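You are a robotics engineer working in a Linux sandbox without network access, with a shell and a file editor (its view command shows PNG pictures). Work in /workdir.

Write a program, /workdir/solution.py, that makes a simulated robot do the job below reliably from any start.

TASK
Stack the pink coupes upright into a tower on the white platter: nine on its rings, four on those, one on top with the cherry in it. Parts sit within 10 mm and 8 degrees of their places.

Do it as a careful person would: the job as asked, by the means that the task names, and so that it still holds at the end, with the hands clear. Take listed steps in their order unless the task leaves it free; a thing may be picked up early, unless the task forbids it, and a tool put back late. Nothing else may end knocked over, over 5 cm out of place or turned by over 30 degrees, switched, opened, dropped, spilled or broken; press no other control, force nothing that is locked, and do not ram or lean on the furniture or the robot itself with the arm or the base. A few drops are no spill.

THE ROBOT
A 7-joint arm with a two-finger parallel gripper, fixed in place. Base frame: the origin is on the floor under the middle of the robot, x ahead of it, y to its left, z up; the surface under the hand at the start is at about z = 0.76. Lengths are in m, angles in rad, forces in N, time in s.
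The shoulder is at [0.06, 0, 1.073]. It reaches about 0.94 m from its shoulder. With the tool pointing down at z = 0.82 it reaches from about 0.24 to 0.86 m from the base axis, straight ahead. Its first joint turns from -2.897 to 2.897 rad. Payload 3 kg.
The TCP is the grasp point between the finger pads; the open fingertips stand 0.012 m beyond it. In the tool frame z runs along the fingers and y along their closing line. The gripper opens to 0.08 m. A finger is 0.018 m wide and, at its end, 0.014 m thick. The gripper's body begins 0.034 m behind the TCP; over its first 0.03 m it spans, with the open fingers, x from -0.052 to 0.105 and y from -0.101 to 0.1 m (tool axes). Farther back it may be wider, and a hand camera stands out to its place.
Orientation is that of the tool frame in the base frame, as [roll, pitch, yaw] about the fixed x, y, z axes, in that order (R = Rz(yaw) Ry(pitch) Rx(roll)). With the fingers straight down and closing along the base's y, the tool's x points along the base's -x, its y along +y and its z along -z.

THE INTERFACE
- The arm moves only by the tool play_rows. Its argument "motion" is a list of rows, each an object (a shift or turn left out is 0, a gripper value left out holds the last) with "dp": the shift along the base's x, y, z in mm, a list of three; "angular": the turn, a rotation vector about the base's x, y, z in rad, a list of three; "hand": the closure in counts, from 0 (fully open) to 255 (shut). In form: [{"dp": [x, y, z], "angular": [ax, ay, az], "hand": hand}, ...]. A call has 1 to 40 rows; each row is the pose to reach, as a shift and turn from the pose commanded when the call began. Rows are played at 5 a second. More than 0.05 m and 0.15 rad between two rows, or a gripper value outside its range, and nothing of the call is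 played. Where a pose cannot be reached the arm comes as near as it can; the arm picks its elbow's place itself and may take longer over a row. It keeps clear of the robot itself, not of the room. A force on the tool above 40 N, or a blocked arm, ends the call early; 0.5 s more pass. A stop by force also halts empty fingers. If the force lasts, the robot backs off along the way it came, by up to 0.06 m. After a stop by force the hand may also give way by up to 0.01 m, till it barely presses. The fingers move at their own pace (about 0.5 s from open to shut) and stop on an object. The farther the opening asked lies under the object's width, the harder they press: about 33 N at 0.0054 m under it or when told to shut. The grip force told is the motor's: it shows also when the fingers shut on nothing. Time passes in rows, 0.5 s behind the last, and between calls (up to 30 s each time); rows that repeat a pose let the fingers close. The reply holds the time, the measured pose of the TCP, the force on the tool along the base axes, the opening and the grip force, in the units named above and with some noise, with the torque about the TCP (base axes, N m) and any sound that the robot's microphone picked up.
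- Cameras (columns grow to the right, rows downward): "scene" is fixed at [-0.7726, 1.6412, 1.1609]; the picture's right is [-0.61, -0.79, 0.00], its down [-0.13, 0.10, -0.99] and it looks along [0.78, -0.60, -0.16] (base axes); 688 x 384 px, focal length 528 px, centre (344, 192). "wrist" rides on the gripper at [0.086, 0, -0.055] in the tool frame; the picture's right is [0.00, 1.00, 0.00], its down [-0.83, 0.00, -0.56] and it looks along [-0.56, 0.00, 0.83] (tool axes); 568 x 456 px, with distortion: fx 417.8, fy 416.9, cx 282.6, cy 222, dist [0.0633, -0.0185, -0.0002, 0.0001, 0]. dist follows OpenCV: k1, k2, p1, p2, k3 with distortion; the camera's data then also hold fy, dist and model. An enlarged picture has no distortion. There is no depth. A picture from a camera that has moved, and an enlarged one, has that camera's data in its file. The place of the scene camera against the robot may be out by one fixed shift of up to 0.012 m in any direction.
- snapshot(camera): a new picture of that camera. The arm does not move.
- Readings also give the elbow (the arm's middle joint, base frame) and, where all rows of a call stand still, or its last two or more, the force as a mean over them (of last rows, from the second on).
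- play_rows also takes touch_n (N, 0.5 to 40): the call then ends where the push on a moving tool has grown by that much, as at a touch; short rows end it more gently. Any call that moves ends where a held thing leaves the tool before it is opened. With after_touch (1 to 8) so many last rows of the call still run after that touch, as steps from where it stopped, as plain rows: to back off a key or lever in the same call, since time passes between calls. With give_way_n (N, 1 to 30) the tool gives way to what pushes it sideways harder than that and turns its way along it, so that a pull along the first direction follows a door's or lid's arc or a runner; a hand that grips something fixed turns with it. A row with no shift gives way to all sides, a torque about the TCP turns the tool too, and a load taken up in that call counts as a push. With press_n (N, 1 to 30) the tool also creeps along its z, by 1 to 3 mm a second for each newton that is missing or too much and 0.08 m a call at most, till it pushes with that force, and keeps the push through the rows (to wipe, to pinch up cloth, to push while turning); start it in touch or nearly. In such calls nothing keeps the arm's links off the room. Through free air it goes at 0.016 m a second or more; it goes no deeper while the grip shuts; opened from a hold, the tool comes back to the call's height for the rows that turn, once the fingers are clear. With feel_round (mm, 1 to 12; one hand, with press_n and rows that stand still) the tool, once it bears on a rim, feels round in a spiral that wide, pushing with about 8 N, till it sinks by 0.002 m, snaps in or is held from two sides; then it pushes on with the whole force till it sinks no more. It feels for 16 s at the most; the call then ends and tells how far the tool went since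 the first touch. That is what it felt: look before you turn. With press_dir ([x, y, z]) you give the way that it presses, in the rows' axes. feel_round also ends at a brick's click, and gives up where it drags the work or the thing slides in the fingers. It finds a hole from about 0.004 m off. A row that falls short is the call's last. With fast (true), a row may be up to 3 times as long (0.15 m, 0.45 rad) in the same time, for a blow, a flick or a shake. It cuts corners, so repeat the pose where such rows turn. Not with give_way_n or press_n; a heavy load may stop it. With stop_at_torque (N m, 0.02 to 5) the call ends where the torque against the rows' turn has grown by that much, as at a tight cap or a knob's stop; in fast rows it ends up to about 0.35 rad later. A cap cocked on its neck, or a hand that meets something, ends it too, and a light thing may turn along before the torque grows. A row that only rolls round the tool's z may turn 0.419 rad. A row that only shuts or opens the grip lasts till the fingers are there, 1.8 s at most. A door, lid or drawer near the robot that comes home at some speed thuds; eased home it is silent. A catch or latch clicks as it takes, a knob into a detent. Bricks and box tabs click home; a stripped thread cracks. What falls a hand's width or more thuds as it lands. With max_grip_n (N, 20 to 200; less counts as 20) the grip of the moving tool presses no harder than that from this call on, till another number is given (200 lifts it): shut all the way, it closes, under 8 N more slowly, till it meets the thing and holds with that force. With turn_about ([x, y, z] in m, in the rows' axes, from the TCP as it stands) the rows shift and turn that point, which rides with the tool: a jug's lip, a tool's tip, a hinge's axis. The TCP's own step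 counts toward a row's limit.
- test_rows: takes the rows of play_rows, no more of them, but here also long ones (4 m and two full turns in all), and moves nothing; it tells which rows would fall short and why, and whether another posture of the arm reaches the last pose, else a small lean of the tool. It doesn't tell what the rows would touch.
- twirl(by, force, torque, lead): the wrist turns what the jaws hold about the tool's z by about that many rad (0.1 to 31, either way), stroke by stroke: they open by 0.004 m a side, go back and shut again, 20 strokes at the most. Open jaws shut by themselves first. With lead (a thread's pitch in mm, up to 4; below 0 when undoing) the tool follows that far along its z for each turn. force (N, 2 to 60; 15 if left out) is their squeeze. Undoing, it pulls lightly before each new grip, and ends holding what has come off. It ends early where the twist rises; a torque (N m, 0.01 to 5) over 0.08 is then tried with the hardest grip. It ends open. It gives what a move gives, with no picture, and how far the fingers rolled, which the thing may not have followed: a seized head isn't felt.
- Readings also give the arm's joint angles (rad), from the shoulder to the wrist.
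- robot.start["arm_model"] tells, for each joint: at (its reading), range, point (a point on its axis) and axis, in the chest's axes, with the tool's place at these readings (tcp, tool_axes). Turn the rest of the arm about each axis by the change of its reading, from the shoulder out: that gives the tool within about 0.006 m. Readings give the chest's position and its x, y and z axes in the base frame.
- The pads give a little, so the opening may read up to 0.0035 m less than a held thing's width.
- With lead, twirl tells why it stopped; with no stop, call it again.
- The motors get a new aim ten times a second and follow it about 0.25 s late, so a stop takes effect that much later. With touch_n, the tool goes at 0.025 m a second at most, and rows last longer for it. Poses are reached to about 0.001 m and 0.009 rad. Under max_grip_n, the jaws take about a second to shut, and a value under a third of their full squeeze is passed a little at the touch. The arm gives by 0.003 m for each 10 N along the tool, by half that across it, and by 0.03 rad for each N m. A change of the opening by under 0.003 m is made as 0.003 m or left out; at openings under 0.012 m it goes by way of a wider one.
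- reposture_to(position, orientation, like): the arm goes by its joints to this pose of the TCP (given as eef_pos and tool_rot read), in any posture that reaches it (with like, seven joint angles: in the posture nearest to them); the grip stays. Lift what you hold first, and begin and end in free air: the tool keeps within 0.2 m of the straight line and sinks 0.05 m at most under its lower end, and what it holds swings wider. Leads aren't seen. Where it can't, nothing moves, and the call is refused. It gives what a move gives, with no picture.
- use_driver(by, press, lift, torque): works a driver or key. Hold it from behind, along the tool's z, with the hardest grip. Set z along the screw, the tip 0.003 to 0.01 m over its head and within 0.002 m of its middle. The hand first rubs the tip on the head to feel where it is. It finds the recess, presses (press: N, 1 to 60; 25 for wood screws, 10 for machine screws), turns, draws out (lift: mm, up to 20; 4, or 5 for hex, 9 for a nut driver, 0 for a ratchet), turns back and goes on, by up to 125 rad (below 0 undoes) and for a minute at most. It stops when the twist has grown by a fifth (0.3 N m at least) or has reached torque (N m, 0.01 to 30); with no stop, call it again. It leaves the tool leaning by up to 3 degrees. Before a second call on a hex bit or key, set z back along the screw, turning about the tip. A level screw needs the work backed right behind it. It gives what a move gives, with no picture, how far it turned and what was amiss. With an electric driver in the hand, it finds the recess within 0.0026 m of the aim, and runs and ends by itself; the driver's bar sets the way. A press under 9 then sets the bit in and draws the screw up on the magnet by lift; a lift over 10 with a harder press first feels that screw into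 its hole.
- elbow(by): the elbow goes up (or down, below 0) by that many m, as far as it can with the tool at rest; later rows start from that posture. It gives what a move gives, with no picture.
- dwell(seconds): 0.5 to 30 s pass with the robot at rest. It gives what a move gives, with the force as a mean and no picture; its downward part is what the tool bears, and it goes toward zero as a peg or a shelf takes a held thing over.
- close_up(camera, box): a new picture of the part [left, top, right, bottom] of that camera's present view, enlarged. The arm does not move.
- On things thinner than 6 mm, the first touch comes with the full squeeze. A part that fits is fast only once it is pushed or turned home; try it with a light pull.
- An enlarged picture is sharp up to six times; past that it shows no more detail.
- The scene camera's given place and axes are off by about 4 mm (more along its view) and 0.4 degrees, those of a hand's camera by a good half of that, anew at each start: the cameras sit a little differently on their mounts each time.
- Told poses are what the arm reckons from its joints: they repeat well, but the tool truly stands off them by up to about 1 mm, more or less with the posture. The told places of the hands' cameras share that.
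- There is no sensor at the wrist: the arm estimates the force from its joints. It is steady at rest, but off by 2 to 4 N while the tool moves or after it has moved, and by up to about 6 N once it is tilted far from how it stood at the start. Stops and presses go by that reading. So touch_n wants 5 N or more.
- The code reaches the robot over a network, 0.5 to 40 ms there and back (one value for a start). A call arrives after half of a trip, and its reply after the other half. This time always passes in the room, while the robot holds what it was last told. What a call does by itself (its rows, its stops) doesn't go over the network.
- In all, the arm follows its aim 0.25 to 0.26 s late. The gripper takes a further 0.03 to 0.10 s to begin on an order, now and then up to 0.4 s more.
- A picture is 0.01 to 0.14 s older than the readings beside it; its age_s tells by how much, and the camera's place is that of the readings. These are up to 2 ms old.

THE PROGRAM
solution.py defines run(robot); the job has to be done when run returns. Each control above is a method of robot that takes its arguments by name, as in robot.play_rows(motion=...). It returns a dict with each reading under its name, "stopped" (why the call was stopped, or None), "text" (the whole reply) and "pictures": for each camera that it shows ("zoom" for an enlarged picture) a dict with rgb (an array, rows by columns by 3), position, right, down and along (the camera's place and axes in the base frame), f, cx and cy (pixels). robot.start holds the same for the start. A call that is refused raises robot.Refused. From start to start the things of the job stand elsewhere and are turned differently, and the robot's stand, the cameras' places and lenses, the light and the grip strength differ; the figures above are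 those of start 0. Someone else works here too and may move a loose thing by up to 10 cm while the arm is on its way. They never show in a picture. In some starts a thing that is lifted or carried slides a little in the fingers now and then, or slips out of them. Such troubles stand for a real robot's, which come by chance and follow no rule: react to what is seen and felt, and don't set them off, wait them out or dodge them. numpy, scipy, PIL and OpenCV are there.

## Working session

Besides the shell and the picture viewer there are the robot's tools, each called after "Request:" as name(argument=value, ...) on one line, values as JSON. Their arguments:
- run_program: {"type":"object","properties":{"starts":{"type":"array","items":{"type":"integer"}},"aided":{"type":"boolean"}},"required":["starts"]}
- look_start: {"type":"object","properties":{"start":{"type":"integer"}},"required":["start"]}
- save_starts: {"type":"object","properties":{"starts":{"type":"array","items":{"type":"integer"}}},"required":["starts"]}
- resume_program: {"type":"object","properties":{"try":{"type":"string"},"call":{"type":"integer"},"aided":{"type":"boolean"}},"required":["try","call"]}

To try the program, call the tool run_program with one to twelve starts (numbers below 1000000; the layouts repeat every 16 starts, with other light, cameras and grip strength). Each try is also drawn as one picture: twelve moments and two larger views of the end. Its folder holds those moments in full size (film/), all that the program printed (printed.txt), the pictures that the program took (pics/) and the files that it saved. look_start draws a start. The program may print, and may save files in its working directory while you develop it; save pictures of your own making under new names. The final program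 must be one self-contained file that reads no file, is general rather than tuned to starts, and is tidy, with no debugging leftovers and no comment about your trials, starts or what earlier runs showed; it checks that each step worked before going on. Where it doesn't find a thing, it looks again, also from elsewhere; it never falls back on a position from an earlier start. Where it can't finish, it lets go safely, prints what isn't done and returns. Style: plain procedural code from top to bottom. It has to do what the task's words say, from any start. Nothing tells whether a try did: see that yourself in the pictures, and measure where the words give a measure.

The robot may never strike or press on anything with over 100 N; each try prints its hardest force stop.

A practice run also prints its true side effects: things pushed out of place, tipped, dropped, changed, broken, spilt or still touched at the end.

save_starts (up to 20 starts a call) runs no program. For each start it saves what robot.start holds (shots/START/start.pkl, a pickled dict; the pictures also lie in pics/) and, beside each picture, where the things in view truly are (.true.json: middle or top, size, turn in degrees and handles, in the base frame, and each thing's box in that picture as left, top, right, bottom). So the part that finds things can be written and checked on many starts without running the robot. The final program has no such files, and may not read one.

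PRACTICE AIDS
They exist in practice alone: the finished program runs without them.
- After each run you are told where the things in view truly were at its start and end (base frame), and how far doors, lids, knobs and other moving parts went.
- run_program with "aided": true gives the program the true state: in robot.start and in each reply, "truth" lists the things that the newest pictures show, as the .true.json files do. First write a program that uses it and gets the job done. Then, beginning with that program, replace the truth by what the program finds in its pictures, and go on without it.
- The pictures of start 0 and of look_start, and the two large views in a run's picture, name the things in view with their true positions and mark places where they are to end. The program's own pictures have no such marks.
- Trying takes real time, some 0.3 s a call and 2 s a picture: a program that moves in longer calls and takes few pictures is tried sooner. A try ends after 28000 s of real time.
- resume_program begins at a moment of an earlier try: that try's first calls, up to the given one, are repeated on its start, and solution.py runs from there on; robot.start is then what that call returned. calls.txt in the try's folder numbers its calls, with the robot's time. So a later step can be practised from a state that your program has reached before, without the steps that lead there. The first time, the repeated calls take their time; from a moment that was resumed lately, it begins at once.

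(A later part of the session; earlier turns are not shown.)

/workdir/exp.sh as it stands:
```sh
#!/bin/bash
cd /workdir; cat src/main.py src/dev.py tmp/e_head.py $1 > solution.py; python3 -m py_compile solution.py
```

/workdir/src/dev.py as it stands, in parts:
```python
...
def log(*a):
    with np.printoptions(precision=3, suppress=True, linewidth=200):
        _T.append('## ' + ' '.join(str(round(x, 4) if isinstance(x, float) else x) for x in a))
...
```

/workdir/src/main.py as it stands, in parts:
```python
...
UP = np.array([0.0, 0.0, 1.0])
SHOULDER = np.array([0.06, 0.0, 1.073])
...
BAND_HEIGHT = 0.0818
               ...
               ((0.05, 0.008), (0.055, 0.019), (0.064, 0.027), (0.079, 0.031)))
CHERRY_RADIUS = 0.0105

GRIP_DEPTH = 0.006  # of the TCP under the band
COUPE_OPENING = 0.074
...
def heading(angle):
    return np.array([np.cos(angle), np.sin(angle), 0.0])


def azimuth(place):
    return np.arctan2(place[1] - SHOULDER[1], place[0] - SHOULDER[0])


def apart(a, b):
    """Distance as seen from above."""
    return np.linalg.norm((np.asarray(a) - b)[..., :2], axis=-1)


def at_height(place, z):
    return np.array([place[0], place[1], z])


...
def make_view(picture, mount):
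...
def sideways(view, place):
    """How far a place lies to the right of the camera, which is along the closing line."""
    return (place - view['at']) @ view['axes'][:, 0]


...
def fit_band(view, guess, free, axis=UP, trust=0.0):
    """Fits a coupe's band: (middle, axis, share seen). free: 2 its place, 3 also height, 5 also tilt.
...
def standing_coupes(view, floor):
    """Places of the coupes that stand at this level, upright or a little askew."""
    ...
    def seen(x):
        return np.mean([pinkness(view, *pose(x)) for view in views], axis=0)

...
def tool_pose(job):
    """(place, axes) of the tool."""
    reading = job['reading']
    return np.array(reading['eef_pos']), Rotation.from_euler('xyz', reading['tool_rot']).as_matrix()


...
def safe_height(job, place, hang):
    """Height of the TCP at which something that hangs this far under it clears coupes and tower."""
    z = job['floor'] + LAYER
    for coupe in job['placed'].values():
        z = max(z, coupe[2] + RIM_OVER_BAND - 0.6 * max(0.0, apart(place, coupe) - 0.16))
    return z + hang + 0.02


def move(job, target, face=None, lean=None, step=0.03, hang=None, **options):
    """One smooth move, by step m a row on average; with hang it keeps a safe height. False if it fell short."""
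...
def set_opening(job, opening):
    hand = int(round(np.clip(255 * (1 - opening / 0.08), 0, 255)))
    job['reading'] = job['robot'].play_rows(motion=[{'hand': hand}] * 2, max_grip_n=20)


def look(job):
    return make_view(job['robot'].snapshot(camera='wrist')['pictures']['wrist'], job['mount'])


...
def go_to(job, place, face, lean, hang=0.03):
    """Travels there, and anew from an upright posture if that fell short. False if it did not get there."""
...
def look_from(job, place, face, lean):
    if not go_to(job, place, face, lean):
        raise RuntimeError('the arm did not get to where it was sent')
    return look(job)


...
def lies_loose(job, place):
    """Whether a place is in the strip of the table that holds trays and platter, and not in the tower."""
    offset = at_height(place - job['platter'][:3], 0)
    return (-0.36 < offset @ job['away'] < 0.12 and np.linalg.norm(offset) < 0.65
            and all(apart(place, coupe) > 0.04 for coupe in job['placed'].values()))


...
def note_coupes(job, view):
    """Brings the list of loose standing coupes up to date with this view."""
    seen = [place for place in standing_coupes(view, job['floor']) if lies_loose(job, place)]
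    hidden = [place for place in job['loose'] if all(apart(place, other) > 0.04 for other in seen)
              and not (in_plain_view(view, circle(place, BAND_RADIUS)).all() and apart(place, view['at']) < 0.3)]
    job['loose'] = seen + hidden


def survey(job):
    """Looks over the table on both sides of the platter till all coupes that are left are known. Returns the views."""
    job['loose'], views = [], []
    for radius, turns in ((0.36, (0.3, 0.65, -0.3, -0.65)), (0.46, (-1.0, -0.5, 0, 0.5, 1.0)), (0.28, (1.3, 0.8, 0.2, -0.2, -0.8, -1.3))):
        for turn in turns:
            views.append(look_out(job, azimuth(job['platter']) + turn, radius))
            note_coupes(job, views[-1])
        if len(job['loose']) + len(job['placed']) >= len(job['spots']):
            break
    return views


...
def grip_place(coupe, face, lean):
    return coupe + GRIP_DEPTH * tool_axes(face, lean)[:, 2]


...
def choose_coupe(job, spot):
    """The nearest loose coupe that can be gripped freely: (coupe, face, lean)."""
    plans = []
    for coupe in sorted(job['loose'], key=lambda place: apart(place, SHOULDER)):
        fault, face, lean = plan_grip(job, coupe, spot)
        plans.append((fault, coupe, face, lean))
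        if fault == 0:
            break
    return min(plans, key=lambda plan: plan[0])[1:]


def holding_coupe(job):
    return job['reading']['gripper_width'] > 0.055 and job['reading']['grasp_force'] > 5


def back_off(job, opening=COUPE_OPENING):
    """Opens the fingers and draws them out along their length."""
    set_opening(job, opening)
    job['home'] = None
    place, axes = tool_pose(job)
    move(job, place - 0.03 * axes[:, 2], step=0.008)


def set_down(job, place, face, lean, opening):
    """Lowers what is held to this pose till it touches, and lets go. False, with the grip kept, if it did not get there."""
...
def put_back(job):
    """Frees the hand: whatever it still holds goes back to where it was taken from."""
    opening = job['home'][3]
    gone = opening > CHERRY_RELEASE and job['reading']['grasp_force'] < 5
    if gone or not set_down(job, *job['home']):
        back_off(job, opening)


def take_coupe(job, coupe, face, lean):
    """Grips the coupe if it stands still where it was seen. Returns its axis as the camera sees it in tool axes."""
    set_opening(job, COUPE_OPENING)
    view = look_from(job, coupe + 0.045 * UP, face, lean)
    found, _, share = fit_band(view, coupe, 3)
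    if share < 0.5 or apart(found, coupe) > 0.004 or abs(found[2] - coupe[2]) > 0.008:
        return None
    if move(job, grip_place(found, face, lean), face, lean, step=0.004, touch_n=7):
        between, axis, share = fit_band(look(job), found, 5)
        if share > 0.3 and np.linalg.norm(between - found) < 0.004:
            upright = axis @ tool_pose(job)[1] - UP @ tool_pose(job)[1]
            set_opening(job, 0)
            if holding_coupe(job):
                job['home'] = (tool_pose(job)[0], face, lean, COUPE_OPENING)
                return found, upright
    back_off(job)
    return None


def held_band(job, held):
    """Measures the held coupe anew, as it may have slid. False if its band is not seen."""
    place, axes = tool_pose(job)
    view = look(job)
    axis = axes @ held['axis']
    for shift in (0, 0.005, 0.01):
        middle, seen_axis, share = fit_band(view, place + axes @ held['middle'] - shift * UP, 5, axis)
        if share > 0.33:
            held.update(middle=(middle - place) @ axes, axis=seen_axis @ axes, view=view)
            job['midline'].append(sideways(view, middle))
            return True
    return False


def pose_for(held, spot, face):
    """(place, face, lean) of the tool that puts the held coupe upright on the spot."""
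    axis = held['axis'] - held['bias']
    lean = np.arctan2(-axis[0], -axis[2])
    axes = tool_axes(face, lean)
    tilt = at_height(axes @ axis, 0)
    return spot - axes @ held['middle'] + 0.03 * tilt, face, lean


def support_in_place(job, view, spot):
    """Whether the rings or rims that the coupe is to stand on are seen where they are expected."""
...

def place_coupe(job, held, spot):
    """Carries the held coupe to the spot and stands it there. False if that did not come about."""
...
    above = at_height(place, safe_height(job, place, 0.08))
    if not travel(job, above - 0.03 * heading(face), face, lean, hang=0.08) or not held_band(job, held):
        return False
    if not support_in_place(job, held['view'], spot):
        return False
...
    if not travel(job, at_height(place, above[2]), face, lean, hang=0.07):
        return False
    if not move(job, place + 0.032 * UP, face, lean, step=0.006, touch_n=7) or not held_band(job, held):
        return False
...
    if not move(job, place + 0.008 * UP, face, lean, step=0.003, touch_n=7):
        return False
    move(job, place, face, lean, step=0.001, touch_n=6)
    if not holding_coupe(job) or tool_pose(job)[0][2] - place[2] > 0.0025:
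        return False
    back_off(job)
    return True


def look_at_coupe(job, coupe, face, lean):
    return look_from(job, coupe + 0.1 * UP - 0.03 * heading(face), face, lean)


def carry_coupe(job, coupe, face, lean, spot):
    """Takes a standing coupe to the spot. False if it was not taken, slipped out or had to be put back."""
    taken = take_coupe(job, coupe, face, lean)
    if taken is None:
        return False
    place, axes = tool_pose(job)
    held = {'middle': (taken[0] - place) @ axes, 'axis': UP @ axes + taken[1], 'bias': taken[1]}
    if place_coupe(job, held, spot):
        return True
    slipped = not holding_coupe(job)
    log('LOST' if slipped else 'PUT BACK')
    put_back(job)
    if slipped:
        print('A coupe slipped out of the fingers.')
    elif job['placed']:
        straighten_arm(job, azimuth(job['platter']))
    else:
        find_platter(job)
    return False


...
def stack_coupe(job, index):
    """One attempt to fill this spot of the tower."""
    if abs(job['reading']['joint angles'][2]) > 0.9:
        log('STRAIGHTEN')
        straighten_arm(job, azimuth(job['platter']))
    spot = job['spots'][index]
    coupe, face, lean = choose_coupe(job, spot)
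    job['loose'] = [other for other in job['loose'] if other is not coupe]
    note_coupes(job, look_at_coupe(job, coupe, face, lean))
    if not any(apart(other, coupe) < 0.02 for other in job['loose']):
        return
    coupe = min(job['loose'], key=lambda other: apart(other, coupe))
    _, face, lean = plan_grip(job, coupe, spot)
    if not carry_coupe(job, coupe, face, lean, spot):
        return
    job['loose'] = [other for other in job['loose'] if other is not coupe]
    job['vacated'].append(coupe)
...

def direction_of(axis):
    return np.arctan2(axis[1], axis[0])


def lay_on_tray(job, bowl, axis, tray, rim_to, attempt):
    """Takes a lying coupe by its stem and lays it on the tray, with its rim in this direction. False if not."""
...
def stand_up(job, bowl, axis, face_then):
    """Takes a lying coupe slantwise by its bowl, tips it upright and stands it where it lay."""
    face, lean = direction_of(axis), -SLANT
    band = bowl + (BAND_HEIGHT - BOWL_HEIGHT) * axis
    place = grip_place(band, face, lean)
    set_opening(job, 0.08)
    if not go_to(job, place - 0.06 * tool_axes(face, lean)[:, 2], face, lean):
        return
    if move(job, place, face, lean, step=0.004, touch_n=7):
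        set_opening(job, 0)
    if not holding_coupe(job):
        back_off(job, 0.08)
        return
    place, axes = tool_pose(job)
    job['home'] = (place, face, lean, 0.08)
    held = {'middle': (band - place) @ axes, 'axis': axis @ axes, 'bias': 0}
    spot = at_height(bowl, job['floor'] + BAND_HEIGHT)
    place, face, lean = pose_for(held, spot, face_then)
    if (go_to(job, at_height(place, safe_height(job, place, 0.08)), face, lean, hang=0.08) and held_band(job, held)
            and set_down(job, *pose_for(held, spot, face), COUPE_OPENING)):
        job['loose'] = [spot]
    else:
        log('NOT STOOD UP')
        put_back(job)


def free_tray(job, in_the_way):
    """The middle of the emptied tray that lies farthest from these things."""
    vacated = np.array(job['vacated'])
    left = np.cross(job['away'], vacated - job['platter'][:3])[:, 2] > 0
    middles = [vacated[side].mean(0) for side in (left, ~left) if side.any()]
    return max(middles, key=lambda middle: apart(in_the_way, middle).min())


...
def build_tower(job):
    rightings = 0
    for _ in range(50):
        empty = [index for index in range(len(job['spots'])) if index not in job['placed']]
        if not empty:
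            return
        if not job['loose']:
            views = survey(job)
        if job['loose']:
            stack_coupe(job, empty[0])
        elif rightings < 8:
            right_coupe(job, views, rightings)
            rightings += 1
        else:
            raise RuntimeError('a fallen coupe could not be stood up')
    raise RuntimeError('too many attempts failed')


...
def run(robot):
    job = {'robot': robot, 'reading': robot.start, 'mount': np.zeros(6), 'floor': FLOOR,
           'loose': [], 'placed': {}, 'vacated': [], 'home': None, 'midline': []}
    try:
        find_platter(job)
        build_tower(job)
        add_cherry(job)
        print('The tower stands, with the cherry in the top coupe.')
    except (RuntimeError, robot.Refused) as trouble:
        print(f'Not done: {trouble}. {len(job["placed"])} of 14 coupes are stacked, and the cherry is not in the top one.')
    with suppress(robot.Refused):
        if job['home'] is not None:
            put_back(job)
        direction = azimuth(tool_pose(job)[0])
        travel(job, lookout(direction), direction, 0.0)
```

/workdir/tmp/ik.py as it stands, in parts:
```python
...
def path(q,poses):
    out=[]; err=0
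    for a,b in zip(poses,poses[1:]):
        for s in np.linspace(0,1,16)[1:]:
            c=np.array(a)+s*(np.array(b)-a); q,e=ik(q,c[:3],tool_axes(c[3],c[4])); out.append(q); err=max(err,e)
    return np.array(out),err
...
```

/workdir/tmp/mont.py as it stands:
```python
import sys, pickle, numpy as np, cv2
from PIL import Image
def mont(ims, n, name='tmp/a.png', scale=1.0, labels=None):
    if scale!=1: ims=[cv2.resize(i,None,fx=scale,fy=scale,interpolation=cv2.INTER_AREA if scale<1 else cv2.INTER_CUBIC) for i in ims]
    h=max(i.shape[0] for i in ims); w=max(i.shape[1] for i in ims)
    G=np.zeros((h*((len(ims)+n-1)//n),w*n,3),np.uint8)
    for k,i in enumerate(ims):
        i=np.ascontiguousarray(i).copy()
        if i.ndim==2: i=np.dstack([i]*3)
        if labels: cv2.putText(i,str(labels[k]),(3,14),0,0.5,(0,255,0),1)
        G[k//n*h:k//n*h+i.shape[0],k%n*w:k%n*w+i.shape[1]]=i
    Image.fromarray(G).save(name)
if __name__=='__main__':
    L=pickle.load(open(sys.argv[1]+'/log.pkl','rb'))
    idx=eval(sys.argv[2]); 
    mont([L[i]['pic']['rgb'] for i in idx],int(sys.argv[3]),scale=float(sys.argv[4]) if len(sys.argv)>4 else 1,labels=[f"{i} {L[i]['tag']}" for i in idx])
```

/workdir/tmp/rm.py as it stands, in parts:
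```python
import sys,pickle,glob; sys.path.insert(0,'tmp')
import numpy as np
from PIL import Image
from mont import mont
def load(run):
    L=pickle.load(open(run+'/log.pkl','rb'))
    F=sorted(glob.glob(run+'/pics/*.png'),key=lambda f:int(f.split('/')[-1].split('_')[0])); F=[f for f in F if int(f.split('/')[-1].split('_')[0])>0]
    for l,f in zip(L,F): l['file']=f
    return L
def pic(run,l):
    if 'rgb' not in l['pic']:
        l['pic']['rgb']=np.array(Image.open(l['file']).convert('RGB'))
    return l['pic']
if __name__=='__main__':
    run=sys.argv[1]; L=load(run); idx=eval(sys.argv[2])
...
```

```bash
cd /workdir && python3 - <<'E'
s=open('src/main.py').read()
def rep(a,b):
    global s
    assert s.count(a)==1,(s.count(a),a)
    s=s.replace(a,b)
def between(a,b,new):
    global s
    i=s.index(a); j=s.index(b,i); s=s[:i]+new+s[j:]
between("def take_coupe(","def pose_for(",'''def take_coupe(job, coupe, face, lean):
    """Grips the coupe if it stands still where it was seen. Returns how it lies in the hand, in tool axes, or None."""
    set_opening(job, COUPE_OPENING)
    view = look_from(job, coupe + 0.045 * UP, face, lean)
    found, axis, share = fit_band(view, coupe, 5, trust=0.05)
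    if axis[2] > UPRIGHT:
        found, axis, share = fit_band(view, coupe, 3)
    elif any(0.02 < apart(other, coupe) < 0.11 for other in job['loose']):
        return None  # one that stands askew needs room, so its neighbours go first
    if share < 0.5 or apart(found, coupe) > 0.005 or abs(found[2] - coupe[2]) > 0.008:
        return None
    if move(job, grip_place(found, face, lean), face, lean, step=0.004, touch_n=7):
        between, seen_axis, share = fit_band(look(job), found, 5, axis, trust=0.3)
        if share > 0.28 and np.linalg.norm(between - found) < 0.004:
            set_opening(job, 0)
            place, axes = tool_pose(job)
            if holding_coupe(job):
                job['home'] = (place, face, lean, COUPE_OPENING)
                return {'middle': (found - place) @ axes, 'axis': axis @ axes, 'seen_axis': seen_axis @ axes}
    back_off(job)
    return None


def check_held(job, held):
    """Measures the held coupe anew: (how it lies now, view). The first is None if it has slid in the fingers."""
    place, axes = tool_pose(job)
    view = look(job)
    middle, seen_axis, share = fit_band(view, place + axes @ held['middle'], 5, axes @ held['axis'], trust=0.3)
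    shift, turn = (middle - place) @ axes - held['middle'], seen_axis @ axes - held['seen_axis']
    log('held', shift * 1000, np.degrees(turn), share)
    if share < 0.28 or np.hypot(shift[0], shift[2]) > 0.003 or np.linalg.norm(turn) > 0.06:
        return None, view
    job['midline'].append(sideways(view, middle))
    return {'middle': held['middle'] + shift, 'axis': held['axis'] + turn}, view


''')
rep("    axis = held['axis'] - held['bias']\n","    axis = held['axis']\n")
between("def place_coupe(","def look_at_coupe(",'''def place_coupe(job, held, spot):
    """Carries the held coupe to the spot and stands it there. False if that did not come about."""
    place, face, lean = pose_for(held, spot, job['face'])
    high = safe_height(job, place, 0.08)
    if not go_to(job, at_height(place, high) - 0.03 * heading(face), face, lean, hang=0.08):
        return False
    now, view = check_held(job, held)
    if now is None or not support_in_place(job, view, spot):
        return False
    place, face, lean = pose_for(now, spot, face)
    if not (move(job, at_height(place, high), face, lean) and move(job, place + 0.032 * UP, face, lean, step=0.006, touch_n=7)):
        return False
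    now, _ = check_held(job, held)
    if now is None:
        return False
    place, face, lean = pose_for(now, spot, face)
    if not move(job, place + 0.008 * UP, face, lean, step=0.003, touch_n=7):
        return False
    move(job, place, face, lean, step=0.001, touch_n=6)
    if not holding_coupe(job) or tool_pose(job)[0][2] - place[2] > 0.0025:
        return False
    back_off(job)
    return True


''')
between("def carry_coupe(","    slipped = not",'''def carry_coupe(job, coupe, face, lean, spot):
    """Takes a standing coupe to the spot. False if it was not taken, slipped out or had to be set down again."""
    held = take_coupe(job, coupe, face, lean)
    if held is None:
        return False
    place, axes = tool_pose(job)
    axis = axes @ held['axis']
    if axis[2] < UPRIGHT:
        # Its foot rests on an edge, from which it leans away: it is first stood clear of that.
        log('ASKEW', axis)
        if not set_down(job, place + 0.02 * heading(direction_of(axis)), face, lean, COUPE_OPENING):
            put_back(job)
        return False
    if place_coupe(job, held, spot):
        return True
''')
rep('''def direction_of(axis):
    return np.arctan2(axis[1], axis[0])


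''','')
rep('''def azimuth(place):
    return np.arctan2(place[1] - SHOULDER[1], place[0] - SHOULDER[0])
''','''def direction_of(way):
    return np.arctan2(way[1], way[0])


def azimuth(place):
    return direction_of(place[:3] - SHOULDER)
''')
rep("CHERRY_RADIUS = 0.0105\n","UPRIGHT = np.cos(np.radians(4))\nCHERRY_RADIUS = 0.0105\n")
rep("    for coupe in sorted(job['loose'], key=lambda place: apart(place, SHOULDER)):","    for coupe in sorted(job['loose'], key=lambda place: (times_tried(job, place), apart(place, SHOULDER))):")
rep('''"""The nearest loose coupe that can be gripped freely: (coupe, face, lean)."""''','''"""The nearest loose coupe that can be gripped freely, those that gave trouble last: (coupe, face, lean)."""''')
rep("def survey(job):",'''def times_tried(job, place):
    return sum(apart(place, other) < 0.025 for other in job['tried'])


def survey(job):''')
rep("            note_coupes(job, views[-1])\n","            note_coupes(job, views[-1])\n        job['loose'] = [place for place in job['loose'] if times_tried(job, place) < 4]\n")
rep("    coupe, face, lean = choose_coupe(job, spot)\n","    coupe, face, lean = choose_coupe(job, spot)\n    job['tried'].append(coupe)\n")
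rep("'vacated': [], ","'tried': [], 'vacated': [], ")
rep("for _ in range(50):","for _ in range(70):")
between("    held = {'middle': (band - place) @ axes","def free_tray(",'''    held = {'middle': (band - place) @ axes, 'axis': axis @ axes}
    spot = at_height(bowl, job['floor'] + BAND_HEIGHT)
    if set_down(job, *pose_for(held, spot, face_then), COUPE_OPENING):
        job['loose'] = [spot]
    else:
        log('NOT STOOD UP')
        put_back(job)


''')
open('src/main.py','w').write(s)
E
grep -n "held_band\|'bias'" src/main.py
cat > tmp/det2.py <<'E'
import sys; sys.path.insert(0,'tmp'); sys.path.insert(0,'src')
from rm import *
import main as N, main_v2 as O
from main import *
from multiprocessing import Pool
import time
def one(run):
    L=load(run); job=pickle.load(open(run+'/job.pkl','rb')); job['placed']={}; res=[]
    S=[l for l in L if l['tag'].startswith('look_out<survey')][:4]+[l for l in L if l['tag'].startswith('look_from<look_at_coupe<stack')][:40:5]
    for l in S:
        v=make_view(pic(run,l),job['mount']); C=np.array([t['centre'] for t in l['truth'] if 'coupe' in t['name'] and t['centre'][2]<.85])
        row=[]
        for M in (O,N):
            t=time.time(); F=[f for f in M.standing_coupes(v,job['floor']) if lies_loose(job,f) and apart(f,job['platter'][:3])>.15]; d=np.array([apart(C,f).min() for f in F])
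            row+=[(d<.004).sum(),((d>=.004)&(d<.02)).sum(),(d>=.02).sum(),time.time()-t]
        res.append(row)
    return np.sum(res,0)
if __name__=='__main__':
    np.set_printoptions(precision=3,suppress=True,linewidth=200)
    print(np.sum(Pool(2).map(one,[r for r in sorted(glob.glob('runs/01[78]*')) if r not in('runs/018_start20','runs/017_start27')]),0))
    for s in (20,33,35,38):
        run=f'runs/021_start{s}'; L=load(run); job=pickle.load(open(run+'/job.pkl','rb'))
        for l in [l for l in L if l['tag'].startswith('look_from<look_at_coupe<stack')][-2:]:
            T=[t for t in l['truth'] if 'coupe' in t['name'] and 5<t['tilt']<30][0]; v=make_view(pic(run,l),job['mount'])
            for f in standing_coupes(v,job['floor']):
                if apart(f,T['centre'])<.03: m,a,sh=fit_band(v,f,5,trust=.05); print(s,T['centre'],T['tilt'],f,m-.04*a,np.degrees(np.arccos(a[2])).round(1),sh.round(2))
E
OMP_NUM_THREADS=1 timeout 570 python3 tmp/det2.py
```

```text
[396.      0.      0.     30.54  395.      0.      0.     30.917]
20 [0.162, -0.423, 0.811] 9 [ 0.167 -0.429  0.85 ] [ 0.163 -0.424  0.81 ] 8.7 1.0
20 [0.162, -0.423, 0.811] 9 [ 0.168 -0.429  0.85 ] [ 0.164 -0.425  0.811] 8.7 1.0
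33 [0.401, -0.348, 0.811] 8 [ 0.4   -0.343  0.849] [ 0.4   -0.349  0.81 ] 8.8 0.99
33 [0.401, -0.348, 0.811] 8 [ 0.4   -0.343  0.849] [ 0.4   -0.349  0.81 ] 8.8 0.97
35 [0.269, 0.561, 0.811] 10 [0.264 0.568 0.849] [0.27  0.563 0.81 ] 9.8 0.92
35 [0.269, 0.561, 0.811] 10 [0.264 0.568 0.849] [0.27  0.564 0.809] 9.9 0.92
38 [0.557, 0.154, 0.811] 8 [0.554 0.15  0.851] [0.558 0.154 0.812] 8.1 1.0
38 [0.557, 0.154, 0.811] 8 [0.554 0.15  0.851] [0.558 0.154 0.812] 7.8 1.0
```

```bash
cd /workdir && cat build.sh exp.sh && cat tmp/e9.py tmp/e_head.py && cat tmp/sum.sh
```

```text
#!/bin/bash
cd /workdir
if [ "$1" = dev ]; then cat src/main.py src/dev.py > solution.py; else grep -v '^ *log(' src/main.py > solution.py; fi
python3 -m py_compile solution.py && wc -l solution.py
#!/bin/bash
cd /workdir; cat src/main.py src/dev.py tmp/e_head.py $1 > solution.py; python3 -m py_compile solution.py
# practice only: tips coupes over on purpose, to exercise the righting
_place = place_coupe
_cnt = [0]
def place_coupe(job, held, spot):
    rs = np.random.RandomState(int(job['robot'].start['joint angles'][0] * 1000) % 1000 + 1000)
    _cnt[0] += 1
    if _cnt[0] in (rs.randint(2, 8), rs.randint(8, 15)):
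        rs = np.random.RandomState(rs.randint(1000) + _cnt[0])
        p, _ = tool_pose(job); face, lean = tool_angles(job)
        move(job, p + 0.05 * UP, step=0.01)
        move(job, p + 0.05 * UP, face + rs.uniform(-1.2, 1.2), lean, step=0.01)
        move(job, p + 0.05 * UP, tool_angles(job)[0], lean - rs.choice([0.42, 0.42, -0.35]), step=0.01)
        set_opening(job, 0.08)
        log('TEST DROP')
        return False
    return _place(job, held, spot)

# ---- experiment
def _load(robot, run):
    job = _pk.load(open('/workdir/runs/%s/job.pkl' % run, 'rb'))
    L = _pk.load(open('/workdir/runs/%s/log.pkl' % run, 'rb'))
    job.update(robot=robot, reading=robot.start, loose=[], home=None)
    job['vacated'] = [at_height(l['r']['eef_pos'], job['floor'] + BAND_HEIGHT) for l in L if l['tag'].startswith('take_coupe')]
    _last.update({a: b for a, b in robot.start.items() if a not in ('pictures', 'truth', 'text')})
    return job
#!/bin/bash
# usage: sum.sh 017
for d in /workdir/runs/$1_start*; do echo "== $(basename $d) straighten $(grep -c STRAIGHTEN $d/log.txt) maxerr $(grep '## placed' $d/log.txt | python3 -c "
import sys,re,numpy as np
E=[[float(x) for x in re.search(r'\[(.*)\]',l).group(1).split()] for l in sys.stdin]
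print(np.abs(E).max(0) if E else '')")"; grep "^## \|STOP" $d/log.txt | grep -v "## placed\|STRAIGHTEN\|## centre" | sed -E 's/ q\[[^]]*\]//' | cut -c1-170 | head -${2:-10}; done
```

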